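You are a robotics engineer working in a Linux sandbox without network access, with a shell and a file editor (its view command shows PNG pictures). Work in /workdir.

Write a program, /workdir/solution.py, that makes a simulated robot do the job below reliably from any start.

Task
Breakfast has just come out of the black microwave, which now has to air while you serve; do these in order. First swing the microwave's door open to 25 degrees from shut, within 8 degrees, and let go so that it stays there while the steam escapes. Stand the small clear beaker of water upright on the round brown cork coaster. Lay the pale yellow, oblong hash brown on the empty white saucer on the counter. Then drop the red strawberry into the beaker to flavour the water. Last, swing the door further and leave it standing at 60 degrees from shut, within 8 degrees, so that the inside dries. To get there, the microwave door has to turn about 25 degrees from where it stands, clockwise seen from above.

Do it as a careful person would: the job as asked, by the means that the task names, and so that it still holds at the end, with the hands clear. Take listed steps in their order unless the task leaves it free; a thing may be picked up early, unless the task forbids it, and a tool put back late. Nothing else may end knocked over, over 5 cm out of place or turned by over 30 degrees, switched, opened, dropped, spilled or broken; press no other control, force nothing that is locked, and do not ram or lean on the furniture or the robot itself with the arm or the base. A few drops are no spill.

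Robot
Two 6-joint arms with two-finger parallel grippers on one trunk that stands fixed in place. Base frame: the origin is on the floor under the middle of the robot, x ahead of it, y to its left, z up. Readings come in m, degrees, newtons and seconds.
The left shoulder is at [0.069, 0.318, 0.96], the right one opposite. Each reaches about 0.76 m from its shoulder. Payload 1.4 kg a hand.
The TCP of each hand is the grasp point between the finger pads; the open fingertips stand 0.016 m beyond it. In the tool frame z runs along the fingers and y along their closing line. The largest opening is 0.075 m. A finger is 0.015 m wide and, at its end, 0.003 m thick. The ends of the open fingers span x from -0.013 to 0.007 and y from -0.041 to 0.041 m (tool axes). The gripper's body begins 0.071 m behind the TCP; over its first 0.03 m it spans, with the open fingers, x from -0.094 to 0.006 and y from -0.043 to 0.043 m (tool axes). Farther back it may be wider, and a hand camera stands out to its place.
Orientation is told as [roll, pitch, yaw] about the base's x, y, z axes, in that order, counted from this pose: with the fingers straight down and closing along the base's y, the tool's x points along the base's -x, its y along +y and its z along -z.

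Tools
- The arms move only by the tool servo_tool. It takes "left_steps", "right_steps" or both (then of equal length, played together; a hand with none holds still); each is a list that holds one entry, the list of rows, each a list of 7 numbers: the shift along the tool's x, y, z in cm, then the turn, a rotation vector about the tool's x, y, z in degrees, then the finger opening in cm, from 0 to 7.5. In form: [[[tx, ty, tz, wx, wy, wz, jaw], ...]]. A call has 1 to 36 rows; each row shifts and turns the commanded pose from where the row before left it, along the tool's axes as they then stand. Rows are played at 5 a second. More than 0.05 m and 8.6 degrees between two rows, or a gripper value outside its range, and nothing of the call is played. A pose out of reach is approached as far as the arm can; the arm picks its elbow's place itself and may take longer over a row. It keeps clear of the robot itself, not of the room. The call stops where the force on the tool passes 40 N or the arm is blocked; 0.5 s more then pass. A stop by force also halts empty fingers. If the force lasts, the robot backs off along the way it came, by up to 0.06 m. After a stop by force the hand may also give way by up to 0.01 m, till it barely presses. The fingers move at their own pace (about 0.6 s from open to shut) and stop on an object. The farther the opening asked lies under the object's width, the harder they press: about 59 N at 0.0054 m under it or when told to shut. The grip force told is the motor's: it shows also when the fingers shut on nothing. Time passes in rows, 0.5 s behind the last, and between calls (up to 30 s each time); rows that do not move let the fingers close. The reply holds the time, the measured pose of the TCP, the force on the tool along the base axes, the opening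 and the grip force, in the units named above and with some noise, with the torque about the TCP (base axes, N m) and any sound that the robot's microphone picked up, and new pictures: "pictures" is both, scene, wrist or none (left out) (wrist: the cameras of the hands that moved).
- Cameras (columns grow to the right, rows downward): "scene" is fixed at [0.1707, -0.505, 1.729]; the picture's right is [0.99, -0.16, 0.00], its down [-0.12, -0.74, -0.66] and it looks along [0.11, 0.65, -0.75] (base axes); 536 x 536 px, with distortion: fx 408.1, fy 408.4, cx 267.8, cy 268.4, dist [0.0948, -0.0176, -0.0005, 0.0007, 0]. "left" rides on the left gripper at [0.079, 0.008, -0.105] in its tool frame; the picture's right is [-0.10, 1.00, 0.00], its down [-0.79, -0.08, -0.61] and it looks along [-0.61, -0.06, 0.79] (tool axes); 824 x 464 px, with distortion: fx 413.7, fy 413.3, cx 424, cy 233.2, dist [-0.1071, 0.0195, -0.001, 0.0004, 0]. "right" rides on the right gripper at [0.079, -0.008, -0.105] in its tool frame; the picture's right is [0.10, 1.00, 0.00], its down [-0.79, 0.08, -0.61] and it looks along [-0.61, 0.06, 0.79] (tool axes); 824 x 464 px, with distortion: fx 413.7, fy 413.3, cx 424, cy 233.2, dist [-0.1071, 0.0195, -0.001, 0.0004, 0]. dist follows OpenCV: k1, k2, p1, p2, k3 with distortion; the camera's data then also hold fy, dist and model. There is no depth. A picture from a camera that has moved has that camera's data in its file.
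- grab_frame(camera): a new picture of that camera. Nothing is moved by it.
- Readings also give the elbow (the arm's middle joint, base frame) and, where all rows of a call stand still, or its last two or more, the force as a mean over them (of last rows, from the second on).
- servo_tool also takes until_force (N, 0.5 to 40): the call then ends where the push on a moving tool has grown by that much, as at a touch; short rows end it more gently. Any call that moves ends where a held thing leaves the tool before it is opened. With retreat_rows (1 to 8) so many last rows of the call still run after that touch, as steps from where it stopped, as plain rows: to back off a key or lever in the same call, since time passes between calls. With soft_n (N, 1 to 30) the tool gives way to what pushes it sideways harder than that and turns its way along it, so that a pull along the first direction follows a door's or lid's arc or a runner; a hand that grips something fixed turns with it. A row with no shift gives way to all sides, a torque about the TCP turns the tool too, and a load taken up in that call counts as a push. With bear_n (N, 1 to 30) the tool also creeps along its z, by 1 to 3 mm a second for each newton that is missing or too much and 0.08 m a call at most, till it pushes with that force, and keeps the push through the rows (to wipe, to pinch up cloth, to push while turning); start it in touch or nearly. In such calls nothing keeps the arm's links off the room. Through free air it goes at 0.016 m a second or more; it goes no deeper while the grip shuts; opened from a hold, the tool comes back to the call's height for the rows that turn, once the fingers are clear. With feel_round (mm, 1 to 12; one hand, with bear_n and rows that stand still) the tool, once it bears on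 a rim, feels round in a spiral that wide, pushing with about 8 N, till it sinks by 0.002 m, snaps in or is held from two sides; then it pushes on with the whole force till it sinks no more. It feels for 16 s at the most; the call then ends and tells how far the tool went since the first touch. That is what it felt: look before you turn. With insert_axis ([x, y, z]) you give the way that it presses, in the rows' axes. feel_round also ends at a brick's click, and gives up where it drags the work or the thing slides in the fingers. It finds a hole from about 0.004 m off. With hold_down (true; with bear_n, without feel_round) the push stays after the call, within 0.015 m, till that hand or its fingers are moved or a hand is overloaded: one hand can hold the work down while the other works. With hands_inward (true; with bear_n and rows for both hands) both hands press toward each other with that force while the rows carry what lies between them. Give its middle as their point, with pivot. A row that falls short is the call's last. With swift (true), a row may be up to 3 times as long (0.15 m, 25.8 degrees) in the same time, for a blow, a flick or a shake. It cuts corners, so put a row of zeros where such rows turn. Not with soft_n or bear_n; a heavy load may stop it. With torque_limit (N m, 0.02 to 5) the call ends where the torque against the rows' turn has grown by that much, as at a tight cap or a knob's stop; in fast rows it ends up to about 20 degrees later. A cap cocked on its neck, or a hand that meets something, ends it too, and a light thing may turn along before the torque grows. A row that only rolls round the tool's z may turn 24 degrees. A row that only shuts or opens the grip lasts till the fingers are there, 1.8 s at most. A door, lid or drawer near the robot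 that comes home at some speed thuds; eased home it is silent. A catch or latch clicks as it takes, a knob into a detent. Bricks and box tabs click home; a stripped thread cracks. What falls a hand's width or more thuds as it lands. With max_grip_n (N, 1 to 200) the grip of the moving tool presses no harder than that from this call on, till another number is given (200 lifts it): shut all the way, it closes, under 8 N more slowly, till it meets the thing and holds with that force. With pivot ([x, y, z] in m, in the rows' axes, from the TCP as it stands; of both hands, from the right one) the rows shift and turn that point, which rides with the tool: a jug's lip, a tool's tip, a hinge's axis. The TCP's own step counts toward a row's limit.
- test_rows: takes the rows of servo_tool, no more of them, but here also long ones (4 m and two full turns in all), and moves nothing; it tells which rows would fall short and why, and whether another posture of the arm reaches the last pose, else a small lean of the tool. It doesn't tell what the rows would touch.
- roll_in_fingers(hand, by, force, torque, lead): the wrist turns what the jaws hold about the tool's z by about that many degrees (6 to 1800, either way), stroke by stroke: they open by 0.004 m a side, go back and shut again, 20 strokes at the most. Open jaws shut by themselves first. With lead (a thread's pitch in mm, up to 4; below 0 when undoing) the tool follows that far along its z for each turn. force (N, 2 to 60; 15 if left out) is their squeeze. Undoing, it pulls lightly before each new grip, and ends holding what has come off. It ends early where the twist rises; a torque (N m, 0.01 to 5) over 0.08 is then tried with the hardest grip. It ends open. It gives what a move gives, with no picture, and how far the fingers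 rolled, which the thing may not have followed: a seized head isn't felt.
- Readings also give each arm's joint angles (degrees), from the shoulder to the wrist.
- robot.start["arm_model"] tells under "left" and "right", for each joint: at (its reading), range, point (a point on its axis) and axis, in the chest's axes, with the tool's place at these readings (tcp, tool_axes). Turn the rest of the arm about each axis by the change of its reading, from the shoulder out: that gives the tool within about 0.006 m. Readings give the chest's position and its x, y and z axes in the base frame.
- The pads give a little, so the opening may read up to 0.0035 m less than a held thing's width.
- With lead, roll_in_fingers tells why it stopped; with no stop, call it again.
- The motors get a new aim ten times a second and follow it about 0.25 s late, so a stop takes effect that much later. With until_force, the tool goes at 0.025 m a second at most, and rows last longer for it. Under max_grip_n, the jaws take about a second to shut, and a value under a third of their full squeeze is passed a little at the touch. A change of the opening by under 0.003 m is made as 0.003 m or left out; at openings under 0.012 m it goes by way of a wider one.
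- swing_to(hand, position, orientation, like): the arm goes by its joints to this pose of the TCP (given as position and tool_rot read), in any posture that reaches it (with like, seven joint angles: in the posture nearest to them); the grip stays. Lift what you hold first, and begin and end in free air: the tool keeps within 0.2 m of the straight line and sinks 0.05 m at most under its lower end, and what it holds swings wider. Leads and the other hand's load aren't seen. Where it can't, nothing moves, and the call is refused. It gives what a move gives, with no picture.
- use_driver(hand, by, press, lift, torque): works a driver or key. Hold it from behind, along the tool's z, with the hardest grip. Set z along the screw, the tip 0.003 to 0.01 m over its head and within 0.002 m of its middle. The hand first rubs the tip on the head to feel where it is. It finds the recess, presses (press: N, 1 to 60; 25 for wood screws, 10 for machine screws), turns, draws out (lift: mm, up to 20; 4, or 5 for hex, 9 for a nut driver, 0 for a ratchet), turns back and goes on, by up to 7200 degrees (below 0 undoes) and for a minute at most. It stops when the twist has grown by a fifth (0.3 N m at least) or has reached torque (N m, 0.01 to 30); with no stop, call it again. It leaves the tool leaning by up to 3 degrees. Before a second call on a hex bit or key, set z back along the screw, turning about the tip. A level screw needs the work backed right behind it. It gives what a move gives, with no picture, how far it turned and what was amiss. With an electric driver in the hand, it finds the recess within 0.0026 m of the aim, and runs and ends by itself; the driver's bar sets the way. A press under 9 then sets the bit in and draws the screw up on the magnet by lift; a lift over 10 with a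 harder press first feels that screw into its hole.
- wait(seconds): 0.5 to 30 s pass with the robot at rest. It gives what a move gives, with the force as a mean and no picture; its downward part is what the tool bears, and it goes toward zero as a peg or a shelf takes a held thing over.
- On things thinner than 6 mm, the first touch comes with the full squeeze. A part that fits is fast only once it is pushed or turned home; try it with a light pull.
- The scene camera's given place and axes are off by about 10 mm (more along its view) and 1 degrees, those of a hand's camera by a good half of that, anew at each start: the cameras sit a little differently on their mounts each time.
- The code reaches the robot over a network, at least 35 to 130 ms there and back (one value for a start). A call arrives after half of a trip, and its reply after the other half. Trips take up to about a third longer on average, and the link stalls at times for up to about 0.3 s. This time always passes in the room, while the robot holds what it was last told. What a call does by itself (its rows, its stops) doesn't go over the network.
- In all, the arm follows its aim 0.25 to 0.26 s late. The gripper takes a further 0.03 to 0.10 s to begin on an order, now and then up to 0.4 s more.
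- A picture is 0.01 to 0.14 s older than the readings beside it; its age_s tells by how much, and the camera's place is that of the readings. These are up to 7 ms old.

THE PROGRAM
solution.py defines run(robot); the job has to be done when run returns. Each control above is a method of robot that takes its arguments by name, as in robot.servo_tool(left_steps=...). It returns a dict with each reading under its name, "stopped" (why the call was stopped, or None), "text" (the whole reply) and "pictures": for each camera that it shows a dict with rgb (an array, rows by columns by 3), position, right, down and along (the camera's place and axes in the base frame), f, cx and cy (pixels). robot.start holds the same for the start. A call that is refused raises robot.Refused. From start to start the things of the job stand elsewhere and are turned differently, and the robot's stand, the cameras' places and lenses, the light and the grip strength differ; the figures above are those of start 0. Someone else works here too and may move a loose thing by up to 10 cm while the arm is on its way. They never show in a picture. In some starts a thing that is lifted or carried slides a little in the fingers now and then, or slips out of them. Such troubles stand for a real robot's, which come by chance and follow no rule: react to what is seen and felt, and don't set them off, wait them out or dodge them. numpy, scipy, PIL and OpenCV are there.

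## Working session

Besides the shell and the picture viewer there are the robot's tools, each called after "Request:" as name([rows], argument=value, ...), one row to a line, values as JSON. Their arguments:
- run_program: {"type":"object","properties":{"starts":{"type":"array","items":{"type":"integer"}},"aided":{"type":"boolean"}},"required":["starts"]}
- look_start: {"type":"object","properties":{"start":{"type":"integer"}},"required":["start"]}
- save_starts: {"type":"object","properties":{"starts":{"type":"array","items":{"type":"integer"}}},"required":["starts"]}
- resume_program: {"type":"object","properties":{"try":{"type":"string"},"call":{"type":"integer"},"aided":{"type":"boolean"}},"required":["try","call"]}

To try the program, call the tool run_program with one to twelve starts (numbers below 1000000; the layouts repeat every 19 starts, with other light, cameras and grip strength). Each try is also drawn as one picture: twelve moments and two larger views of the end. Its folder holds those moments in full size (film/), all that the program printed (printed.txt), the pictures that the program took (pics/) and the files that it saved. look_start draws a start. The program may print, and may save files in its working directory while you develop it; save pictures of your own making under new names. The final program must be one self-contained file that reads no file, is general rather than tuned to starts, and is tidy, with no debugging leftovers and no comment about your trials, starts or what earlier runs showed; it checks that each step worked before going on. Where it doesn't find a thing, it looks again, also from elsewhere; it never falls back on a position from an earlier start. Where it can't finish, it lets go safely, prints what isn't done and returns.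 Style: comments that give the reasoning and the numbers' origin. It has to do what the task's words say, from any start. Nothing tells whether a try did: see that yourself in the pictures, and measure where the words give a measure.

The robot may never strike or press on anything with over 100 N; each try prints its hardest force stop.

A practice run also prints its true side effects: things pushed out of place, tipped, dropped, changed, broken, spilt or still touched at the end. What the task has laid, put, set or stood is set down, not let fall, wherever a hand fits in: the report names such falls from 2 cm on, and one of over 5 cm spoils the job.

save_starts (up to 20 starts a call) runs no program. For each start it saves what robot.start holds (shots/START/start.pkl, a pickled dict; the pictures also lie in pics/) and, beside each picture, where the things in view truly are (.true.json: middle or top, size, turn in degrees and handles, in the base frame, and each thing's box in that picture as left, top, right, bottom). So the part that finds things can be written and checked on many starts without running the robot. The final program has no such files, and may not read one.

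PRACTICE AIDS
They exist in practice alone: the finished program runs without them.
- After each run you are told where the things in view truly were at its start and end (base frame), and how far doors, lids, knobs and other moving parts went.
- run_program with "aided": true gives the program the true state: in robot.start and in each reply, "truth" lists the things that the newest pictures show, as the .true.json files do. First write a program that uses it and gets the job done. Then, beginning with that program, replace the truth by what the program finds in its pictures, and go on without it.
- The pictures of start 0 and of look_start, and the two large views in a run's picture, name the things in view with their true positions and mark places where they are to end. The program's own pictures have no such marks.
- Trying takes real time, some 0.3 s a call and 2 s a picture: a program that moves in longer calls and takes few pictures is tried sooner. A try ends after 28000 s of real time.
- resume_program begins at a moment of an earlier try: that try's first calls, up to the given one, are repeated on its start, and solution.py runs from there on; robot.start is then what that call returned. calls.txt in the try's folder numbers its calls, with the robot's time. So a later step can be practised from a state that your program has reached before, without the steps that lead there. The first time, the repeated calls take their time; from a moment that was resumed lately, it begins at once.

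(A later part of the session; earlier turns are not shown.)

```bash
cd /workdir && cat src/a_geom.py src/b_vision.py
```

```text
"""Air the microwave, serve the beaker, the hash brown and the strawberry, open the door wider.

The arms' readings are off by several degrees, so nothing is done on them alone. Each
picture of a hand camera is matched with the outlines of the things, and one Kalman filter
estimates from these outlines both where the things are and how the readings err. Grasps
and paths are searched for with a sphere model of the arm against that map. Every step is
checked in a new picture and done again if it did not work.

Lengths are in m and angles in degrees unless a name says otherwise.
"""
from dataclasses import dataclass

import cv2
import numpy as np
from scipy import ndimage
from scipy.optimize import least_squares
from scipy.spatial.transform import Rotation

UP = np.array([0.0, 0.0, 1.0])


class Trouble(Exception):
    """A step did not work this time; the caller may look again and repeat it."""


# ----------------------------------------------------------------------------- geometry

def turn(rotvec):
    """Rotation matrices of rotation vectors (rad)."""
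    return Rotation.from_rotvec(rotvec).as_matrix()


def turn_between(start, end):
    """Rotation vectors (rad, base axes) that carry the orientations start to end."""
    return Rotation.from_matrix(end @ np.swapaxes(start, -1, -2)).as_rotvec()


def about_z(angle):
    return turn(np.multiply.outer(np.radians(angle), UP))


def about_y(angle):
    return turn(np.multiply.outer(np.radians(angle), [0.0, 1.0, 0.0]))


FINGERS_DOWN = np.diag([-1.0, 1.0, -1.0])  # the tool's axes at roll, pitch, yaw = 0


def hand_axes(heading, tilt, lean=0):
    """Tool axes with the fingers raised by tilt toward the heading; lean tips the closing line."""
    leaning = turn(np.multiply.outer(np.radians(lean), [1.0, 0.0, 0.0]))
    return about_z(heading) @ leaning @ about_y(-np.asarray(tilt, float)) @ FINGERS_DOWN


def dot(a, b):
    return np.sum(a * b, axis=-1)


def norm(a):
    return np.linalg.norm(a, axis=-1)


def grid(*axes):
    """All combinations of the given values, one flat array for each."""
    return [a.ravel() for a in np.meshgrid(*axes, indexing="ij")]


def straight(start, end, shares):
    """The poses at these shares of the straight way between two poses."""
    shares = np.asarray(shares)[:, None]
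    return (start[0] + shares * (end[0] - start[0]),
            turn(shares * turn_between(start[1], end[1])) @ start[1])


def joined(poses):
    """One array of positions and one of axes from a list of such pairs."""
    return np.concatenate([pose[0] for pose in poses]), np.concatenate([pose[1] for pose in poses])


def backed_off(pose, distance):
    """The tool pose drawn back along its fingers."""
    return pose[0] - distance * pose[1][..., 2], pose[1]


def raised(pose, height):
    return pose[0] + height * UP, pose[1]


def heading_of(axes):
    return np.degrees(np.arctan2(axes[..., 1, 0], axes[..., 0, 0]))


# --------------------------------------------------------------------------- kinematics
# Link lengths and ranges are those of robot.start["arm_model"], turned back to zero angles.
# The third of its seven joints is fixed and left out. side is +1 (left) or -1 (right).

SHOULDER = np.array([0.06, 0.30, 0.96])  # on the first joint's axis
SHOULDER_AHEAD, UPPER_ARM, FOREARM, FOREARM_ASIDE, WRIST_LINK = 0.02, 0.264, 0.245, 0.06, 0.074
WRIST_TO_TCP = np.array([0.044, 0.0, 0.1663])  # tool axes
# The given ranges, cut short of the stretched elbow and wrist, where the arm gets unsteady.
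JOINT_LOW = np.array([-145.0, -85.0, 26.0, -86.0, 14.0, -116.0])
JOINT_HIGH = np.array([170.0, 115.0, 170.0, 86.5, 166.0, 116.0])


class Chain:
    """The places and axes of an arm's joints at the joint angles q (one row per posture)."""

    def __init__(self, side, q):
        q = np.radians(np.atleast_2d(q))
        sin, cos = (lambda a: np.sin(a)[:, None]), (lambda a: np.cos(a)[:, None])
        out = np.stack([np.cos(q[:, 0]), -side * np.sin(q[:, 0]), 0 * q[:, 0]], axis=-1)
        across = np.cross(UP, out)
        fore, pitch = q[:, 1] + q[:, 2], q[:, 1] + q[:, 2] + q[:, 3]
        link = sin(pitch) * out + cos(pitch) * UP
        self.flap = cos(pitch) * out - sin(pitch) * UP  # along the fifth joint's axis
        self.base = SHOULDER * [1, side, 1] + 0 * out
        self.shoulder = self.base + SHOULDER_AHEAD * out
        self.elbow = self.shoulder + UPPER_ARM * (sin(q[:, 1]) * out + cos(q[:, 1]) * UP)
        self.bend = self.elbow - FOREARM_ASIDE * (cos(fore) * out - sin(fore) * UP)
        self.knuckle = self.bend + FOREARM * (sin(fore) * out + cos(fore) * UP)
        self.wrist = self.knuckle + WRIST_LINK * link
        z = sin(q[:, 4]) * link - side * cos(q[:, 4]) * across
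        x = cos(q[:, 5]) * self.flap - side * sin(q[:, 5]) * np.cross(z, self.flap)
        self.axes = np.stack([x, np.cross(z, x), z], axis=-1)
        self.tcp = self.wrist + self.axes @ WRIST_TO_TCP
        self.joint_axes = np.stack([0 * out - side * UP, across, across, across,
                                    -side * self.flap, -side * z], axis=1)
        self.joint_points = np.stack([self.base, self.shoulder, self.elbow, self.knuckle,
                                      self.wrist, self.wrist], axis=1)

    def jacobian(self):
        """Turn and shift of the TCP (6 rows) for a radian of each joint (6 columns)."""
        shift = np.cross(self.joint_axes, self.tcp[:, None] - self.joint_points)
        return np.swapaxes(np.concatenate([self.joint_axes, shift], axis=-1), 1, 2)


def joints_for(side, tcp, axes):
    """Joint angles for tool poses, elbow up. Out of reach, the elbow comes out stretched."""
    wrist = tcp - axes @ WRIST_TO_TCP - SHOULDER * [1, side, 1]
    azimuth = np.arctan2(wrist[:, 1], wrist[:, 0])
    out = np.stack([np.cos(azimuth), np.sin(azimuth), 0 * azimuth], axis=-1)
    x, z = axes[..., 0], axes[..., 2]
    pitch = np.arctan2(dot(z, out), z[..., 2]) % (2 * np.pi)
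    flap = np.cos(pitch)[:, None] * out - np.sin(pitch)[:, None] * UP
    q5 = np.arccos(np.clip(-side * dot(z, np.cross(UP, out)), -1, 1))
    q6 = np.arctan2(-side * dot(np.cross(flap, x), z), dot(flap, x))
    ahead = dot(wrist, out) - SHOULDER_AHEAD - WRIST_LINK * np.sin(pitch)
    above = wrist[:, 2] - WRIST_LINK * np.cos(pitch)
    fore = np.hypot(FOREARM, FOREARM_ASIDE)
    bend = np.arccos(np.clip((ahead ** 2 + above ** 2 - UPPER_ARM ** 2 - fore ** 2)
                             / (2 * UPPER_ARM * fore), -1, 1))
    q2 = np.arctan2(ahead, above) - np.arctan2(fore * np.sin(bend), UPPER_ARM + fore * np.cos(bend))
    q3 = bend + np.arctan2(FOREARM_ASIDE, FOREARM)
    return np.degrees(np.stack([-side * azimuth, q2, q3, pitch - q2 - q3, q5, q6], axis=-1))


def joint_room(q):
    """Degrees left to the nearest joint limit; below 0 the posture can't be reached."""
    return np.minimum(q - JOINT_LOW, JOINT_HIGH - q).min(axis=-1)


# How the readings err: a sum of terms, each with a weight of unit variance that the filter
# estimates. The spreads come from comparing readings with poses fitted to pictures: the
# three wrist joints' zeros make most of the 2 to 6 degrees, and at the arm's rest posture
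# they turn the tool without shifting it.
JOINT_ZERO_SPREAD = np.radians([0.3, 0.5, 0.3, 2.3, 1.4, 2.0])
REST_POSTURE = [0.0, 8.0, 118.0, 54.0, 90.0, 0.0]
ERROR_TERMS = 17
# What these terms leave over (turn in rad, shift) changes smoothly over about 0.12 m.
LOCAL_SPREAD = np.array([0.005, 0.005, 0.005, 0.0012, 0.0012, 0.0012])
LOCAL_RANGE = 0.12


def error_terms(side, chain):
    """Turn and shift of the true tool from the read one (6 rows) for each term (columns)."""
    count = len(chain.tcp)
    jacobian = chain.jacobian()
    at_rest = Chain(side, REST_POSTURE).jacobian() * np.array([0, 0, 0, 1, 1, 1])[:, None]
    zeros = (jacobian - at_rest) * JOINT_ZERO_SPREAD
    # The hand's weight (about 10 N, 0.05 m out from the wrist) bends the wrist 1 degree per N m.
    lever = (chain.wrist + 0.05 * chain.axes[..., 2])[:, None] - chain.joint_points[:, 3:5]
    torque = dot(np.cross(lever, -10.0 * UP), chain.joint_axes[:, 3:5])
    sag = jacobian[:, :, 3:5] * np.radians(torque)[:, None]
    unit = np.broadcast_to(np.eye(3), (count, 3, 3))
    swept = np.swapaxes(np.cross(unit, (chain.tcp - chain.base)[:, None]), 1, 2)
    stand_turn = np.concatenate([unit, swept], axis=1) * np.radians(0.4)
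    stand_shift = np.concatenate([0 * unit, unit], axis=1) * 0.003
    mount_turn = np.concatenate([chain.axes, 0 * unit], axis=1) * np.radians(0.4)
    return np.concatenate([zeros, sag, stand_turn, stand_shift, mount_turn], axis=2)


# ------------------------------------------------------------------------------- things
# Each thing is a convex body, given as points about the middle of its foot, with a rule
# that tells its colour from the counter's. Sizes are measured on the things themselves.
# The rules get three pictures, all as logarithms relative to the counter in the same
# picture, which removes light and colour cast: brightness, red/green and blue/green.

def ring(radius, height, count=48):
    angle = np.linspace(0, 2 * np.pi, count, endpoint=False) + np.pi / count
    return np.stack([radius * np.cos(angle), radius * np.sin(angle), height + 0 * angle], axis=-1)


def rounded_oblong(length, width, corner, height):
    points = ring(corner, height, 32)
    return points + np.sign(points) * [length / 2 - corner, width / 2 - corner, 0]


def berry_shape():
    """A cone on its side, tip toward -x, a little flattened; x = 0 is its widest part."""
    slices = [(-0.0235, 0.003, 0.0075), (-0.0215, 0.0055, 0.008), (-0.013, 0.0114, 0.0115),
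              (-0.004, 0.0153, 0.015), (0.003, 0.0162, 0.0155), (0.009, 0.0145, 0.015),
              (0.0135, 0.0073, 0.014)]  # x, radius, height of the middle
    return np.concatenate([ring(radius, 0, 20)[:, [2, 0, 1]] * [1, 1, 0.94] + [x, 0, height]
                           for x, radius, height in slices])


def block(low, high):
    return np.stack(grid(*zip(low, high)), axis=-1)


def ramp(value, zero, one):
    return np.clip((value - zero) / (one - zero), 0, 1)


def cork_colour(light, red, blue):
    return ramp(red, 0.0, 0.36) * ramp(red, 0.9, 0.7)  # cork is at 0.36, the berry above 1


def potato_colour(light, red, blue):
    return ramp(blue, 0.0, -0.27) * ramp(red, 0.28, 0.18)  # yellow lacks blue, but isn't red


def berry_colour(light, red, blue):
    """Deep red or leaf green; the closing fills the neutral seam between the two."""
    score = np.maximum(ramp(red, 0.2, 1.0) * ramp(blue, -0.6, -0.35), ramp(red, -0.1, -0.35))
    return cv2.morphologyEx(score, cv2.MORPH_CLOSE, cv2.getStructuringElement(cv2.MORPH_ELLIPSE, (7, 7)))


def china_colour(light, red, blue, typical=0.085):
    """China is bluer than the beige counter by the typical amount, and it isn't dark."""
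    pale = blue - 0.7 * red - 0.25 * np.clip(light, -0.5, 0.15)  # shade is warmer, by this slope
    bright = ramp(cv2.erode(light, np.ones((3, 3))), -1.2, -0.8)
    return (np.clip(pale / typical, -0.6, 1.8) + 0.6) * bright - 0.6


def water_colour(light, red, blue):
    return china_colour(light, red, blue, typical=0.14)


def steel_colour(light, red, blue):
    return ramp(light, -1.5, -0.4)


def black_colour(light, red, blue):
    return ramp(light, -0.5, -1.7)


class Shape:
    """rough is how far (m) the outline in a picture may lie off the model's.

    seen is the part that gives this outline, where it isn't the whole body.
    """

    def __init__(self, name, points, colour, rough, headings=(0,), seen=None):
        self.name, self.points, self.colour, self.rough = name, points, colour, rough
        self.seen = points if seen is None else seen
        self.headings = headings  # to be tried in a search; just one for a round thing
        self.height = points[:, 2].max()
        self.radius = norm(points[:, :2]).max()


# The clear wall hardly shows, but the water's surface is a sharp disc.
BEAKER = Shape("beaker", np.concatenate([ring(0.023, 0), ring(0.030, 0.080)]),
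               water_colour, 0.0005, seen=ring(0.0254, 0.0542))
COASTER = Shape("coaster", np.concatenate([ring(0.0455, 0), ring(0.0466, 0.0055)]),
                cork_colour, 0.0003)
SAUCER = Shape("saucer", np.concatenate([ring(0.030, 0), ring(0.0625, 0.0242)]),
               china_colour, 0.0005)
HASH_BROWN = Shape("hash brown",
                   np.concatenate([rounded_oblong(0.0805, 0.0555, 0.018, z) for z in (0.003, 0.013)]
                                  + [rounded_oblong(0.075, 0.050, 0.015, z) for z in (0, 0.016)]),
                   potato_colour, 0.0006, range(0, 180, 45))
STRAWBERRY = Shape("strawberry", berry_shape(), berry_colour, 0.0006, range(0, 360, 60))
SAUCER_FLOOR = 0.004  # above the counter
LOOSE_THINGS = (COASTER, SAUCER, HASH_BROWN, STRAWBERRY, BEAKER)

# The microwave in axes of its own: the origin on the counter under the hinge, x into the
# oven, y to the left. The door and its handle turn about z, negatively when it opens.
HANDLE_AT = np.array([-0.038, -0.357, 0.0])
HANDLE_RADIUS, HANDLE_FOOT, HANDLE_TOP = 0.007, 0.065, 0.247
DOOR_BOX = ([0.0, -0.385, 0.015], [0.028, 0.0, 0.297])
OVEN_BOX = ([0.0, -0.493, 0.015], [0.34, 0.0, 0.297])
# The bar's flanks mirror the black door, so it looks 0.002 thinner on each side.
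HANDLE = Shape("handle", np.concatenate([ring(HANDLE_RADIUS - 0.002, z, 16) + HANDLE_AT
                                         for z in (HANDLE_FOOT, HANDLE_TOP)]), steel_colour, 0.001)
DOOR = Shape("door", block(*DOOR_BOX), black_colour, 0.002)
OVEN = Shape("microwave", block(*OVEN_BOX), black_colour, 0.003)

COUNTER_HEIGHT = 0.85  # a first guess only: the filter measures it
# The part of the counter that the hands can work on (x from, x to, y from, y to).
WORKTOP = (0.24, 0.64, -0.33, 0.52)


# ------------------------------------------------------------------------------- vision

# The outer corner of a fingertip, the top of the dark wedge in a picture: x and z are the
# given ends of the fingers, y is from the finger's inner face (half its end's thickness).
FINGERTIP = np.array([0.007, 0.0015, 0.016])
# The finger as its camera sees it, in two convex pieces (tool axes, y from the inner face),
# triangulated from pictures at different openings; and the rail behind the fingers.
FINGER_PIECES = (
    np.array([[0.007, 0, 0.016], [0.007, 0.003, 0.016], [-0.006, 0, 0.016], [-0.006, 0.003, 0.016],
              [0.007, 0.009, -0.013], [0.007, 0, -0.013], [-0.027, 0, -0.013]]),
    np.array([[0.007, 0.009, -0.013], [0.007, 0, -0.013], [-0.027, 0, -0.013], [-0.05, 0, -0.045],
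              [0.007, 0.025, -0.05], [0.007, 0.025, -0.07], [0.007, 0, -0.07], [-0.06, 0, -0.07],
              [-0.03, 0.024, -0.05]]))
RAIL = block([-0.03, -0.045, -0.09], [0.007, 0.045, -0.061])


class View:
    """One picture of a hand camera.

    camera is its estimated true (position, axes); camera_at gives these for a filter state.
    """

    def __init__(self, picture, gap, side=0, camera_at=None):
        self.picture, self.gap, self.side, self.camera_at = picture, gap, side, camera_at
        self.sightings = []
        self.rgb = np.asarray(picture["rgb"], np.float32)
        self.size = np.array(self.rgb.shape[1::-1])
        self.camera = None
        self.free = None  # 1 where the hand is not in the way
        self.channels = None
        self.scores = {}

    def project(self, points, camera=None):
        position, axes = camera or self.camera
        local = (points - position) @ axes
        x, y = np.moveaxis(local[..., :2] / np.maximum(local[..., 2:], 0.005), -1, 0)
        k1, k2, p1, p2, _ = self.picture["dist"]
        r2 = np.minimum(x * x + y * y, 2.0)  # the lens's polynomial holds inside the picture only
        radial = 1 + k1 * r2 + k2 * r2 * r2
        x, y = (x * radial + 2 * p1 * x * y + p2 * (r2 + 2 * np.minimum(x * x, 2.0)),
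                y * radial + 2 * p2 * x * y + p1 * (r2 + 2 * np.minimum(y * y, 2.0)))
        pixels = np.stack([self.picture["f"] * x + self.picture["cx"],
                           self.picture["fy"] * y + self.picture["cy"]], axis=-1)
        return np.clip(pixels, -5000, 5000)

    def depth(self, points):
        return (points - self.camera[0]) @ self.camera[1][:, 2]

    @staticmethod
    def sample(image, pixels):
        """The image's values at the pixels, 0 outside of it."""
        flat = pixels.reshape(-1, pixels.shape[-2], 2).astype(np.float32)
        return cv2.remap(image, flat, None, cv2.INTER_LINEAR).reshape(pixels.shape[:-1])

    def cover(self, points, camera=None):
        """Mask of the convex hull of the points."""
        mask = np.zeros(self.rgb.shape[:2], np.uint8)
        corners = cv2.convexHull(self.project(points, camera).astype(np.float32))
        return cv2.fillConvexPoly(mask, np.round(corners).astype(np.int32), 1)

    def mask_hand(self, mount):
        hand = self.cover(RAIL, mount)
        for piece in FINGER_PIECES:
            for side in (-1, 1):
                hand |= self.cover((piece + [0, self.gap / 2, 0]) * [1, side, 1], mount)
        self.free = 1 - cv2.dilate(hand, np.ones((7, 7))).astype(np.float32)

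    def take_colours(self, counter_points, earlier):
        """Sets the channels relative to the counter, and returns the counter's colour."""
        logs = np.log(cv2.GaussianBlur(self.rgb, (0, 0), 1.1) + 8)  # 8: keeps dark grain quiet
        pixels = self.project(counter_points[self.depth(counter_points) > 0.03])
        reference = earlier
        if len(pixels):
            columns, rows = pixels[self.sample(self.free, pixels) > 0.99].astype(int).T
            seen = logs[rows, columns]
            seen = seen[seen[:, 1] > np.log(70)]  # leave out the black things
            if len(seen) > 60:
                reference = np.median(seen, axis=0)
        red, green, blue = np.moveaxis(logs - reference, -1, 0).astype(np.float32)
        self.channels = (np.ascontiguousarray(green), red - green, blue - green)
        return reference

    def score(self, shape):
        if shape.colour not in self.scores:
            self.scores[shape.colour] = shape.colour(*self.channels).astype(np.float32)
        return self.scores[shape.colour]

    def fingertips(self, mount):
        """Pixels of the two open fingers' tips, or None if they don't stand out."""
        grey = cv2.GaussianBlur(self.rgb.max(axis=2), (0, 0), 0.8)
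        dark_or_not = np.log(np.clip(grey, 50, 110))
        down, right = np.mgrid[-10:31, -30:31]
        tips = []
        for side in (-1, 1):
            # A wedge with a steep inner and a slanted outer edge, and a brighter band around it.
            out = side * right
            wedge = (down >= 1) & (out > -2 - 0.25 * down) & (out < 2 + 0.6 * down)
            band = (((down <= -2) & (abs(right) < 12))
                    | ((down >= 0) & (abs(out + 10.5 + 0.4 * down) < 3.5))
                    | ((down >= 0) & (abs(out - 12 - 0.9 * down) < 4)))
            kernel = (band / band.sum() - wedge / wedge.sum()).astype(np.float32)
            match = cv2.filter2D(dark_or_not, -1, kernel, anchor=(30, 10))
            # The mount is off by 5 mm (15 px) on average; search four times as far.
            expected = self.project((FINGERTIP + [0, self.gap / 2, 0]) * [1, side, 1], mount)
            left, top = expected.astype(int) - 65
            _, best, _, (u, v) = cv2.minMaxLoc(match[top:top + 130, left:left + 130])
            if best < 0.55:  # a black tip before the bright counter gives 0.7 to 0.8
                return None
            u, v = u + left, v + top
            patch = grey[v - 12:v + 14, u - 14:u + 15]
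            edge = (np.percentile(patch, 8) + np.median(patch[:6, 6:-6])) / 2
            fine = cv2.resize(patch, None, fx=8, fy=8, interpolation=cv2.INTER_CUBIC) < edge
            labels = ndimage.label(fine)[0]
            rows, columns = np.nonzero(labels == labels[8 * 20, 8 * (14 + side)])
            column = columns[rows < rows.min() + 20].mean()
            tips.append([u - 14.5 + (column + 0.5) / 8, v - 12.5 + (rows.min() + 0.5) / 8])
        return np.array(tips)


class Sighting:
    """A shape fitted to its outline in one view, starting from the pose (position, axes).

    spread says how far it may be shifted and turned (rad) from there, along and about the
    base axes or those of frame. hidden masks the pixels that other things cover.
    """
    SAMPLES = 64

    def __init__(self, view, shape, position, axes, spread, hidden=0, frame=np.eye(3), reach=12):
        self.view, self.shape = view, shape
        self.position, self.axes = position, axes
        self.free = view.free * (1 - hidden)
        self.visible = self.support = self.filled = self.merit = 0.0
        self.local = np.zeros((0, 3))
        middle = shape.seen.mean(axis=0)
        if view.depth(position + axes @ middle) < 0.04:
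            return
        change = np.zeros(6)

        def pose(change):
            step = change * spread
            turned = turn(frame @ step[3:]) @ axes
            return position + frame @ step[:3] + (axes - turned) @ middle, turned

        def misfit(change):
            off = self.residuals(*pose(change)) / self.tolerance
            return np.concatenate([np.sign(off) * np.sqrt(np.log1p(off ** 2)), change])  # Cauchy's loss

        for search in (reach, reach * 2 // 3, 5, 4):
            if not self.find_edges(search):
                return
            change = least_squares(misfit, change, max_nfev=12).x
            self.position, self.axes = pose(change)
        off = abs(self.residuals(self.position, self.axes)) / self.tolerance
        self.merit = np.exp(-off ** 2).sum() / self.SAMPLES
        good = off < 2
        self.local, self.edges, self.normals = self.local[good], self.edges[good], self.normals[good]
        self.support = good.sum() / (self.visible * self.SAMPLES)
        inside = view.cover(shape.seen @ self.axes.T + self.position) * self.free
        self.filled = (view.score(shape) * inside).sum() / max(inside.sum(), 1)

    def residuals(self, position, axes, camera=None):
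        """Pixels from the model's outline to the edges found, along the outline's normals."""
        pixels = self.view.project(self.local @ axes.T + position, camera)
        return dot(pixels - self.edges, self.normals)

    def outline(self):
        """Evenly spaced points of the outline: model points, pixels and outward normals."""
        view, points = self.view, self.shape.seen
        corners = view.project(points @ self.axes.T + self.position)
        hull = cv2.convexHull(corners.astype(np.float32), returnPoints=False).ravel()
        hull = np.append(hull, hull[0])
        sides = np.diff(corners[hull], axis=0)
        along = np.append(0, np.cumsum(norm(sides) + 1e-9))
        at = (np.arange(self.SAMPLES) + 0.5) / self.SAMPLES * along[-1]
        side = np.searchsorted(along, at) - 1
        share = ((at - along[side]) / np.diff(along)[side])[:, None]
        local = points[hull[side]] * (1 - share) + points[hull[side + 1]] * share
        pixels = view.project(local @ self.axes.T + self.position)
        normals = sides[side][:, ::-1] * [1, -1] / (norm(sides[side])[:, None] + 1e-9)
        return local, pixels, normals * np.sign(dot(normals, pixels - pixels.mean(axis=0)).sum())

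    def find_edges(self, search):
        """Looks across the outline, search pixels either way, for the drop in the colour score."""
        view = self.view
        local, pixels, normals = self.outline()
        steps = np.arange(-search - 4, search + 4.1, 0.5)
        tangents = normals[:, ::-1] * [1, -1]
        lines = pixels[:, None] + steps[:, None] * normals[:, None]
        # Five lines side by side average the grain away.
        profile = np.mean([view.sample(view.score(self.shape), lines + k * tangents[:, None])
                           for k in (-3, -1.5, 0, 1.5, 3)], axis=0)
        weights = np.array([1, 2, 3, 4, 4, 3, 2, 1]) / 20
        windows = np.lib.stride_tricks.sliding_window_view
        drop = windows(profile, 17, axis=1) @ np.concatenate([weights, [0], -weights])
        clear = windows(view.sample(self.free, lines), 17, axis=1).min(axis=-1) > 0.99
        steps = steps[8:-8]
        peak = clear[:, :-2] & clear[:, 2:] & (drop[:, 1:-1] >= np.maximum(drop[:, :-2], drop[:, 2:]))
        # Of several edges the nearer one counts for more.
        merit = np.minimum(drop[:, 1:-1], 0.8) * peak * np.exp(-0.5 * (steps[1:-1] / search) ** 2)
        row, best = np.arange(self.SAMPLES), merit.argmax(axis=1) + 1
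        before, top, after = drop[row, best - 1], drop[row, best], drop[row, best + 1]
        offset = steps[best] + 0.25 * (before - after) / np.minimum(before - 2 * top + after, -1e-6)
        seen = clear[:, 2 * search]
        found = seen & (merit.max(axis=1) > 0) & (top > 0.25)
        self.visible = seen.mean()
        self.local, self.normals = local[found], normals[found]
        self.edges = (pixels + offset[:, None] * normals)[found]
        depth = np.median(view.depth(local @ self.axes.T + self.position))
        self.tolerance = 0.5 + self.shape.rough * view.picture["f"] / max(depth, 0.04)  # pixels
        return found.sum() >= 6

    def convincing(self, visible, support):
        return self.visible >= visible and self.support >= support and self.filled > 0.4


def likely_places(view, shape, level):
    """Up to three places on the worktop where a patch has the shape's colour and size."""
    step = 0.003
    x, y = np.arange(WORKTOP[0] - 0.1, WORKTOP[1] + 0.1, step), \
        np.arange(WORKTOP[2] - 0.1, WORKTOP[3] + 0.1, step)
    radii = norm(shape.seen[:, :2])
    height = level + shape.seen[shape.seen[:, 1] > 0.98 * shape.seen[:, 1].max(), 2].mean()  # where it is widest
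    plane = np.stack(grid(x, y, [height]), axis=-1).reshape(len(x), len(y), 3)
    pixels = view.project(plane)
    free = view.sample(view.free, pixels) * (view.depth(plane) > 0.04)
    score = view.sample(view.score(shape), pixels) * free
    away = norm(np.moveaxis(np.mgrid[-30:31, -30:31], 0, -1)) * step

    def mean_over(region):
        kernel = (region / region.sum()).astype(np.float32)
        share = cv2.filter2D(free.astype(np.float32), -1, kernel)
        return cv2.filter2D(score.astype(np.float32), -1, kernel) / np.maximum(share, 0.3), share

    inner, share = mean_over(away < 0.8 * shape.seen[:, 1].max())
    outer, _ = mean_over((away > radii.max() + 0.005) & (away < radii.max() + 0.018))
    contrast = (inner - np.maximum(outer, -0.3)) * ramp(share, 0.3, 0.8) * (inner > 0.25)
    on_top = ((plane[..., 0] > WORKTOP[0]) & (plane[..., 0] < WORKTOP[1])
              & (plane[..., 1] > WORKTOP[2]) & (plane[..., 1] < WORKTOP[3]))
    peaks = on_top & (contrast > 0.25) & (contrast == ndimage.maximum_filter(contrast, 15))
    return plane[peaks][np.argsort(-contrast[peaks])[:3]] * [1, 1, 0] + level * UP


def likely_door(view, hinges, axes):
    """Index of the door pose that best shows the handle, a bright upright bar on black."""
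    places = hinges + axes @ HANDLE_AT
    sideways = np.cross(UP, places - view.camera[0])
    sideways = 2.2 * HANDLE_RADIUS * sideways / norm(sideways)[:, None]
    along = np.linspace(HANDLE_FOOT + 0.004, HANDLE_TOP - 0.004, 14)
    heights = np.concatenate([along, [HANDLE_FOOT - 0.01, HANDLE_TOP + 0.01]])
    bar = places[:, None] + heights[:, None] * UP
    score = view.score(HANDLE)
    middle, left, right = (view.sample(score, view.project(bar + k * sideways[:, None]))
                           for k in (0, 1, -1))
    ridge = (middle - np.maximum(left, right)) * view.sample(view.free, view.project(bar))
    ridge *= view.depth(bar) > 0.04
    # The bar must be there all along its length, and must stop at its ends.
    ridge = np.clip(ridge, 0, 0.5)
    merit = ridge[:, :-2].mean(axis=1) - 0.2 * ridge[:, -2:].sum(axis=1)
    # Its distance shows at the door's foot: black above, the bright counter before it.
    foot = np.stack(grid([0, 1], np.linspace(-0.37, -0.05, 9), [0]), axis=-1)
    foot = foot * [-0.025, 1, 0] + (1 - foot[:, :1]) * 0.03 * UP
    pixels = view.project(hinges[:, None] + foot @ np.swapaxes(axes, 1, 2))
    black = (view.sample(view.score(DOOR), pixels) - 0.5) * view.sample(view.free, pixels)
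    return (merit * (1 + black[:, :9].mean(axis=1) - black[:, 9:].mean(axis=1))).argmax()
```

```bash
cd /workdir && cat src/c_map.py src/e_hand.py
```

```text
# ---------------------------------------------------------------------------------- map

class Thing:
    """What is known of a thing; slot indexes its x, y and heading in the filter's state."""

    def __init__(self, shape, slot):
        self.shape, self.slot, self.name = shape, slot, shape.name
        self.known = False  # whether the state holds its place
        self.held = False
        self.fresh = False  # whether the newest picture showed it
        self.lift = 0.0  # of its foot above the counter


class Map:
    """Kalman filter over the counter's height, both arms' errors and the things' places."""
    # Outline points of one thing share their errors (blur, shadow, a rough model), so all of
    # them together count as this many measurements.
    POINTS_PER_OUTLINE = 8
    # A sighting that needs the state changed by over 5 standard deviations shows a moved thing.
    GATE = 25.0

    def __init__(self):
        self.state, spread = np.array([COUNTER_HEIGHT]), [0.008]

        def new_slot(spreads):
            spread.extend(spreads)
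            self.state = np.append(self.state, np.zeros(len(spreads)))
            return np.arange(len(spread) - len(spreads), len(spread))

        self.arm_slots = {side: new_slot([1.0] * (ERROR_TERMS + 6)) for side in (1, -1)}
        self.things = {shape: Thing(shape, new_slot([0, 0, 0])) for shape in LOOSE_THINGS}
        self.oven = Thing(OVEN, new_slot([0, 0, 0, 0]))  # the fourth is the door's angle
        self.covariance = np.diag(np.square(spread))
        self.looked_from = {side: (np.zeros(3), np.eye(3)) for side in (1, -1)}
        self.counter_colour = {side: np.log([170.0, 150.0, 125.0]) for side in (1, -1)}

    @property
    def level(self):
        return self.state[0]

    @property
    def door_angle(self):
        return self.state[self.oven.slot[3]]

    def heading(self, thing):
        return self.state[thing.slot[2]]

    def pose(self, shape, state=None):
        """Position and axes of a loose thing, the microwave, its door or the handle."""
        state = self.state if state is None else state
        thing = self.things.get(shape, self.oven)
        x, y, heading = state[thing.slot[:3]]
        if shape in (DOOR, HANDLE):
            heading -= state[thing.slot[3]]
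        return np.array([x, y, state[0] + thing.lift]), about_z(heading)

    def place(self, shape):
        return self.pose(shape)[0]

    def points(self, shape):
        position, axes = self.pose(shape)
        return shape.points @ axes.T + position

    def standing(self):
        """The loose things whose place on the counter is known."""
        return [thing for thing in self.things.values() if thing.known and not thing.held]

    def reset(self, slot, values, spreads):
        """Forgets what was known of these entries of the state."""
        self.state[slot] = values
        self.covariance[slot, :] = self.covariance[:, slot] = 0
        self.covariance[slot, slot] = np.square(spreads)

    def put(self, thing, position, heading, spread):
        turnable = len(thing.shape.headings) > 1
        self.reset(thing.slot, [position[0], position[1], heading * turnable],
                   [spread, spread, 30 * turnable])
        thing.known, thing.held = True, False

    def doubt_door(self, angle, spread):
        self.reset(self.oven.slot[3:], [angle], [spread])
        self.oven.fresh = False

    # ------------------------------------------------------------------ the arms' errors

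    def fading(self, side, position, axes):
        """How much of the local error at the last picture still holds at these poses."""
        then = self.looked_from[side]
        way = norm(position - then[0]) + 0.1 * norm(turn_between(then[1], axes))
        return np.exp(-0.5 * (way / LOCAL_RANGE) ** 2)

    def error_matrix(self, side, position, axes):
        position, axes = np.reshape(position, (-1, 3)), np.reshape(axes, (-1, 3, 3))
        chain = Chain(side, joints_for(side, position, axes))
        local = self.fading(side, position, axes)[:, None, None] * np.diag(LOCAL_SPREAD)
        return np.concatenate([error_terms(side, chain), local], axis=2)

    def error(self, side, position, axes):
        error = self.error_matrix(side, position, axes) @ self.state[self.arm_slots[side]]
        return error.reshape(np.shape(position)[:-1] + (6,))

    def true_pose(self, side, position, axes):
        """Where the tool is when it reads these poses."""
        error = self.error(side, position, axes)
        return position + error[..., 3:], turn(error[..., :3]) @ axes

    def read_pose(self, side, position, axes):
        """What the tool reads when it is at these poses."""
        read = position, axes
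        for _ in range(3):
            error = self.error(side, *read)
            read = position - error[..., 3:], turn(-error[..., :3]) @ axes
        return read

    # ------------------------------------------------------------------------- pictures

    def open_view(self, side, read, mount, picture, gap):
        """Prepares a picture taken at the read pose of the tool."""
        local = self.arm_slots[side][-6:]
        kept = self.fading(side, *read)
        self.state[local] *= kept
        self.covariance[local, :] *= kept
        self.covariance[:, local] *= kept
        # The small extra stands for friction and for the picture being a little old.
        self.covariance[local, local] += 1 - kept ** 2 + 0.03
        self.looked_from[side] = read
        matrix = self.error_matrix(side, *read)[0]

        def camera_at(state):
            error = matrix @ state[self.arm_slots[side]]
            axes = turn(error[:3]) @ read[1]
            return read[0] + error[3:] + axes @ mount[0], axes @ mount[1]

        view = View(picture, gap, side, camera_at)
        view.camera = camera_at(self.state)
        view.mask_hand(mount)
        x, y = grid(np.arange(0.32, 0.48, 0.006), np.arange(-0.25, 0.75, 0.006))
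        counter = np.stack([x, y, self.level + 0 * x], axis=-1)
        for thing in self.standing():
            counter = counter[norm((counter - self.place(thing.shape))[:, :2])
                              > thing.shape.radius + 0.01]
        self.counter_colour[side] = view.take_colours(counter, self.counter_colour[side])
        return view

    def absorb(self, sighting):
        """Iterated Kalman update with an outline; returns False if it fails the gate."""
        view, shape = sighting.view, sighting.shape
        thing = self.things.get(shape, self.oven)
        used = np.concatenate([[0], self.arm_slots[view.side], thing.slot])
        noise = sighting.tolerance ** 2 * max(len(sighting.local) / self.POINTS_PER_OUTLINE, 1)

        def residuals(state):
            return sighting.residuals(*self.pose(shape, state), view.camera_at(state))

        state = self.state
        for _ in range(3):
            now = residuals(state)
            slopes = np.zeros((len(now), len(state)))
            for index, nudged in zip(used, state + 1e-5 * np.eye(len(state))[used]):
                slopes[:, index] = (residuals(nudged) - now) / 1e-5
            cross = self.covariance @ slopes.T
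            expected = slopes @ cross + noise * np.eye(len(now))
            weights = np.linalg.solve(expected, slopes @ (state - self.state) - now)
            state = self.state + cross @ weights
        sighting.surprise = weights @ slopes @ cross @ weights
        if sighting.surprise > self.GATE:
            return False
        self.state = state
        self.covariance = self.covariance - cross @ np.linalg.solve(expected, cross.T)
        self.covariance = (self.covariance + self.covariance.T) / 2
        view.camera = view.camera_at(state)
        view.sightings.append(sighting)
        return True

    def hidden(self, view, shape):
        """Mask of the known things that stand before this one; flat dishes hide nothing."""
        def distance(other):
            return norm(self.place(other) + other.height * UP - view.camera[0])

        mask = np.zeros(view.free.shape, np.uint8)
        if shape in self.things:
            for other in self.standing():
                if other.shape not in (shape, COASTER, SAUCER) and (
                        not self.things[shape].known or distance(other.shape) < distance(shape)):
                    mask |= view.cover(self.points(other.shape))
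        return cv2.dilate(mask, np.ones((5, 5)))

    def sight(self, view, shape, position, headings):
        """The best outline near the position, of those begun at the given headings."""
        turning = 0.4 * (len(shape.headings) > 1)
        spread = np.array([0.012, 0.012, 0.004, 0.02, 0.02, turning])
        hidden = self.hidden(view, shape)
        sightings = [Sighting(view, shape, position, about_z(heading), spread, hidden)
                     for heading in headings]
        return max(sightings, key=lambda sighting: sighting.merit)

    def follow(self, view, thing):
        """Finds a known thing where it is expected, or marks it as lost if it plainly isn't."""
        shape = thing.shape
        sighting = self.sight(view, shape, self.place(shape), [self.heading(thing)])
        if shape is STRAWBERRY and sighting.convincing(0.8, 0.4):
            # Seen end on, the berry is round, and its heading may have been mistaken.
            other = self.sight(view, shape, sighting.position, shape.headings)
            turned = norm(turn_between(other.axes, self.pose(shape)[1])) > 0.5
            if turned and other.merit > sighting.merit + 0.06:
                self.put(thing, self.place(shape), heading_of(other.axes), 0.006)
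                sighting = other
        thing.fresh = sighting.convincing(0.35, 0.6) and self.absorb(sighting)
        return sighting

    def discover(self, view, thing):
        """Searches the whole picture for a thing that is new, lost or not where it was."""
        shape = thing.shape
        sightings = [self.sight(view, shape, place + self.lift_at(shape, place) * UP, shape.headings)
                     for place in likely_places(view, shape, self.level)]
        sightings = [sighting for sighting in sightings if sighting.convincing(0.7, 0.72)]
        if not sightings:
            return
        best = max(sightings, key=lambda sighting: sighting.merit)
        if thing.known:
            # It may be where it was, and only the arm's error was larger than expected.
            same = self.sight(view, shape, best.position, [self.heading(thing)])
            if same.convincing(0.7, 0.6) and self.absorb(same):
                thing.fresh = True
                return
        before = self.state.copy(), self.covariance.copy(), thing.known, thing.lift
        self.put(thing, best.position, heading_of(best.axes), 0.05)
        thing.lift = self.lift_at(shape, best.position)
        thing.fresh = self.absorb(best)
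        if not thing.fresh:
            self.state, self.covariance, thing.known, thing.lift = before

    def lift_at(self, shape, position):
        """Height above the counter of what would carry the shape at the position."""
        for dish, reach, height in ((COASTER, COASTER.radius, COASTER.height),
                                    (SAUCER, 0.03, SAUCER_FLOOR)):
            if shape not in (COASTER, SAUCER) and self.things[dish].known \
                    and norm((position - self.place(dish))[:2]) < reach:
                return height
        return 0.0

    def follow_microwave(self, view):
        """Finds the door's handle, and refines the door's direction by its dark outline."""
        oven = self.oven
        spread = np.array([0.012, 0.012, 0.004, 0.02, 0.02, 0])
        if oven.known:
            doubt = 3 * np.sqrt(self.covariance[oven.slot[3], oven.slot[3]])
            angles = self.door_angle + np.linspace(-doubt, doubt, 1 + 2 * int(doubt / 0.4))
            axes = about_z(self.heading(oven) - angles)
            hinges = self.place(OVEN) + np.zeros((len(axes), 3))
        else:
            # The door is shut at first and faces the robot roughly, somewhere at its left.
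            feet = grid(np.arange(0.3, 0.6, 0.006), np.arange(0.3, 0.7, 0.003), [self.level])
            hinges = np.stack(feet, axis=-1) - HANDLE_AT
            axes = np.broadcast_to(np.eye(3), (len(hinges), 3, 3))
        best = likely_door(view, hinges, axes)
        handle = Sighting(view, HANDLE, hinges[best], axes[best], spread, reach=9)
        if not handle.convincing(0.3 if oven.known else 0.6, 0.7):
            return
        if not oven.known:
            self.reset(oven.slot, [*handle.position[:2], 0, 0], [0.05, 0.05, 4.0, 0.0])
        oven.fresh = self.absorb(handle)
        oven.known = oven.known or oven.fresh
        if oven.fresh:
            shape = OVEN if self.door_angle < 1 else DOOR
            body = Sighting(view, shape, *self.pose(shape), spread * [1, 1, 1, 0, 0, 0] + [0, 0, 0, 0, 0, 0.03])
            if body.convincing(0.15, 0.5):
                self.absorb(body)

    def take_in(self, view):
        """Updates the map with all that the picture shows."""
        for thing in [*self.things.values(), self.oven]:
            thing.fresh = False
            if thing.known:  # half a millimetre for what the shape's model gets wrong
                self.covariance[thing.slot[:2], thing.slot[:2]] += 0.0005 ** 2
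        loose = [thing for thing in self.things.values() if not thing.held]
        missed = []
        for thing in loose:
            if thing.known:
                sighting = self.follow(view, thing)
                if sighting.visible > 0.7 and sighting.filled < 0.2:
                    missed.append(thing)
        for thing in loose:
            if not thing.fresh:
                self.discover(view, thing)
        for thing in missed:
            if not thing.fresh:  # once more, now that the other things have fixed the camera
                sighting = self.follow(view, thing)
                thing.known = sighting.visible <= 0.7 or sighting.filled >= 0.2
        self.follow_microwave(view)
# ------------------------------------------------------------------------------- motion

WIDE_OPEN = 0.075
# Step lengths for one row (0.2 s); a row turns 1 degree for each 4 mm of these.
TRAVEL, CARRY, CREEP = 0.028, 0.014, 0.008
TURN_LENGTH = 0.004
# Room kept on the way, where the arm trails its command and cuts corners.
TRAVEL_CLEARANCE = 0.022
# The joints' friction shows as up to about 15 N, so only more than that is a touch.
TOUCH_FORCE = 22.0


def way_length(start, end):
    return np.maximum(norm(end[0] - start[0]),
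                      TURN_LENGTH * np.degrees(norm(turn_between(start[1], end[1]))))


class Hand:
    """One arm. Its methods take true poses and turn them into readings with the map."""

    def __init__(self, robot, name, room):
        self.robot, self.name, self.room, self.world = robot, name, room, room.world
        self.side = 1 if name == "left" else -1
        self.other = None
        self.note(robot.start)
        self.command = self.read  # where the rows so far have put the servo's aim
        self.lag = np.zeros(6)  # turn and shift by which the aim has to lead the reading
        self.jaw = self.gap
        self.mount = None  # the camera's position and axes in the tool
        self.load = None  # the held shape, and its position and axes in the tool
        self.random = np.random.default_rng(0)

    def note(self, reply):
        angles = reply[self.name + "_tool_rot"]
        self.read = (np.array(reply[self.name + "_position"], float),
                     Rotation.from_euler("xyz", angles, degrees=True).as_matrix() @ FINGERS_DOWN)
        self.gap = float(np.clip(reply[self.name + "_finger_gap"], 0, WIDE_OPEN))

    @property
    def pose(self):
        return self.world.true_pose(self.side, *self.read)

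    def load_spheres(self):
        return load_spheres(*self.load) if self.load else np.zeros((0, 4))

    def spheres(self):
        position, axes = self.pose
        return arm_spheres(self.side, position[None], axes[None], self.gap, self.load_spheres())

    def joints(self, position, axes):
        return joints_for(self.side, *self.world.read_pose(self.side, position, axes))

    # ------------------------------------------------------------------------- the servo

    def send(self, rows, **options):
        """Plays rows of shifts (cm) and turns with the present opening."""
        rows = [[*map(float, row), 100 * float(self.jaw)] for row in rows]
        reply = self.robot.servo_tool(**{self.name + "_steps": [rows]}, **options)
        self.note(reply)
        self.other.note(reply)
        if reply["stopped"]:  # the aim is unknown now, but near the tool
            self.command, self.lag = self.read, np.zeros(6)
        return reply

    def play(self, positions, axes, **options):
        """Goes through these read poses, one a row; raises Trouble if the robot stops."""
        positions, axes = positions + self.lag[3:], turn(self.lag[:3]) @ axes
        for first in range(0, len(positions), 36):
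            rows = []
            for position, turned in zip(positions[first:first + 36], axes[first:first + 36]):
                back = self.command[1].T
                rows.append([*(100 * back @ (position - self.command[0])),
                             *np.degrees(back @ turn_between(self.command[1], turned))])
                self.command = position, turned
            stopped = self.send(rows, **options)["stopped"]
            if stopped:
                raise Trouble(f"the {self.name} arm was stopped: {stopped}")

    def shortfall(self, goal):
        position, axes = self.world.read_pose(self.side, *goal)
        return np.concatenate([turn_between(self.read[1], axes), position - self.read[0]])

    def move(self, *waypoints, step=CREEP, **options):
        """Goes straight from each waypoint to the next, easing in and out over two rows."""
        start = self.world.true_pose(self.side, self.command[0] - self.lag[3:],
                                     turn(-self.lag[:3]) @ self.command[1])
        legs = []
        for goal in waypoints:
            count = int(np.ceil(way_length(start, goal) / step)) + 2
            speeds = np.minimum(np.minimum(np.arange(1, count + 1), np.arange(count, 0, -1)), 3)
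            legs.append(straight(start, goal, np.cumsum(speeds) / speeds.sum()))
            start = goal
        self.play(*self.world.read_pose(self.side, *joined(legs)), **options)

    def settle(self, goal, within=0.001):
        """Leads the soft joints on till the reading is at the goal; for free air only."""
        for _ in range(4):
            missing = self.shortfall(goal)
            if norm(missing[3:]) < within and norm(missing[:3]) < 12 * within:
                return
            self.lead(0.8 * missing)
            self.play(*self.world.read_pose(self.side, goal[0][None], goal[1][None]))

    def lead(self, more):
        """Adds to the lag; friction and sag stay within 2.5 degrees and 0.015 m."""
        limit = np.repeat([0.045, 0.015], 3)
        self.lag = np.clip(self.lag + np.clip(more, -limit, limit), -limit, limit)

    def set_jaw(self, opening, **options):
        """Opens or shuts the fingers, and waits till they are at rest."""
        self.jaw = opening
        for _ in range(4):
            before = self.gap
            self.send(np.zeros((2, 6)), **options)
            if abs(self.gap - before) < 0.0006 or abs(self.gap - opening) < 0.0015:
                return

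    def photograph(self):
        """The read pose, the picture and the opening; the still row lets the hand come to rest."""
        picture = self.send(np.zeros((1, 6)), pictures="wrist")["pictures"][self.name]
        return self.read, picture, self.gap

    def find_mount(self, shots):
        """Corrects the camera's given place on the hand by where it sees the fingertips."""
        (position, axes), picture, gap = shots[0]
        given = (axes.T @ (picture["position"] - position),
                 axes.T @ np.stack([picture[key] for key in ("right", "down", "along")], axis=-1))
        self.mount = given
        found = [View(picture, gap).fingertips(given) for _, picture, gap in shots]
        found = [pixels for pixels in found if pixels is not None]
        if not found:
            return False
        tips = (FINGERTIP + [0, gap / 2, 0]) * [[1, -1, 1], [1, 1, 1]]
        view = View(picture, gap)

        def mount(change):  # in units of the mount's stated error, 5 mm and 0.6 degrees
            return given[0] + 0.005 * change[3:], turn(0.01 * change[:3]) @ given[1]

        def misfit(change):
            off = view.project(tips, mount(change)) - np.median(found, axis=0)
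            return np.concatenate([off.ravel() / 0.5, change])

        self.mount = mount(least_squares(misfit, np.zeros(6)).x)
        return True

    # ---------------------------------------------------------------------------- paths

    def strain(self, position, axes, **surroundings):
        """A cost for each pose, infinite if it is out of reach or in something."""
        room = joint_room(self.joints(position, axes))
        cost = np.full(len(position), np.inf)
        reached = room > 0
        if np.ndim(surroundings.get("door_angles")):
            surroundings["door_angles"] = surroundings["door_angles"][reached]
        if reached.any():
            clearance = self.room.clearance(self, position[reached], axes[reached], **surroundings)
            cost[reached] = (2 * ramp(room[reached], 14, 0) ** 2
                             + 10 * ((0.03 - np.minimum(clearance, 0.03)) / 0.03) ** 3
                             + np.where(clearance < -0.003, np.inf, 0))
        return cost

    def squeeze(self, waypoints):
        """By how much (m) the way falls short of the room wanted: at worst, and summed up."""
        legs = [straight(start, end, np.linspace(0, 1, 2 + int(way_length(start, end) / 0.008)))
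                for start, end in zip(waypoints, waypoints[1:])]
        position, axes = joined(legs)
        joints = self.joints(position, axes)
        room = joint_room(joints)
        # A degree beyond a joint's limit, or of a sudden swing of a joint, counts as 0.01 m.
        overreach = 0.01 * (np.maximum(min(room[0], 0) - 0.3 - room, 0)
                            + np.maximum(abs(np.gradient(joints, axis=0)).max(axis=1) - 12, 0))
        clearance = self.room.clearance(self, position, axes)
        # Close to an end, the way need not be much freer than that end itself.
        gone = np.append(0, np.cumsum(way_length((position[:-1], axes[:-1]), (position[1:], axes[1:]))))
        wanted = np.minimum(clearance[0] + 0.1 * gone, clearance[-1] + 0.1 * (gone[-1] - gone))
        wanted = np.minimum(wanted - 0.003, TRAVEL_CLEARANCE)
        short = np.maximum(wanted - clearance, 0) + overreach
        # Half of the room wanted is the least that will do.
        return (short - np.maximum(wanted, 0.004) / 2).max(), short.sum()

    def route(self, goal):
        """The waypoints of a free way to the goal, the simplest first; None if there is none."""
        start = self.pose
        options = [[]]
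        for rise in (0, 0.015, 0.03, 0.05, 0.08, 0.12):
            top = max(start[0][2], goal[0][2]) + rise
            up, over = raised(start, top - start[0][2]), raised(goal, top - goal[0][2])
            options += [[up], [over], [up, over]]
        if not self.load:
            options += [[backed_off(start, back), backed_off(goal, on)]
                        for back in (0, 0.05, 0.1) for on in (0, 0.05, 0.1)]
        tried = []
        for vias in options:
            tried.append((*self.squeeze([start, *vias, goal]), vias))
            if tried[-1][1] == 0:
                return [via for via in vias if min(way_length(via, start), way_length(via, goal)) > 0.001] + [goal]
        # Otherwise three waypoints are moved about at random, and what frees the way is kept.
        # Water may only be turned about the vertical.
        tipping = 0 if self.load and self.load[0] is BEAKER else 0.6
        lowest = min(start[0][2], goal[0][2])
        vias = list(zip(*straight(start, goal, [0.2, 0.5, 0.8])))
        best = (*self.squeeze([start, *vias, goal]), vias)
        for _ in range(700):
            size = self.random.choice([0.005, 0.015, 0.04])
            shift = self.random.normal(0, size, 3)
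            turned = turn(self.random.normal(0, size * 6, 3) * [tipping, tipping, 1])
            chosen = self.random.random(3) < 0.5
            vias = [(np.maximum(via[0] + shift, [-1, -1, lowest]), turned @ via[1]) if moved else via
                    for via, moved in zip(best[2], chosen)]
            best = min(best, (*self.squeeze([start, *vias, goal]), vias), key=lambda way: way[1])
            if best[1] == 0:
                break
        worst, _, vias = min(tried + [best], key=lambda way: way[0])
        return vias + [goal] if worst <= 0 else None

    def travel(self, goals):
        """Goes to the first of the goals to which there is a way, and returns its index."""
        for index, goal in enumerate(goals):
            waypoints = self.route(goal)
            if waypoints:
                self.move(*waypoints, step=CARRY if self.load else TRAVEL)
                self.lead(0.5 * self.shortfall(goal))
                return index
        raise Trouble(f"there is no free way for the {self.name} arm")
```

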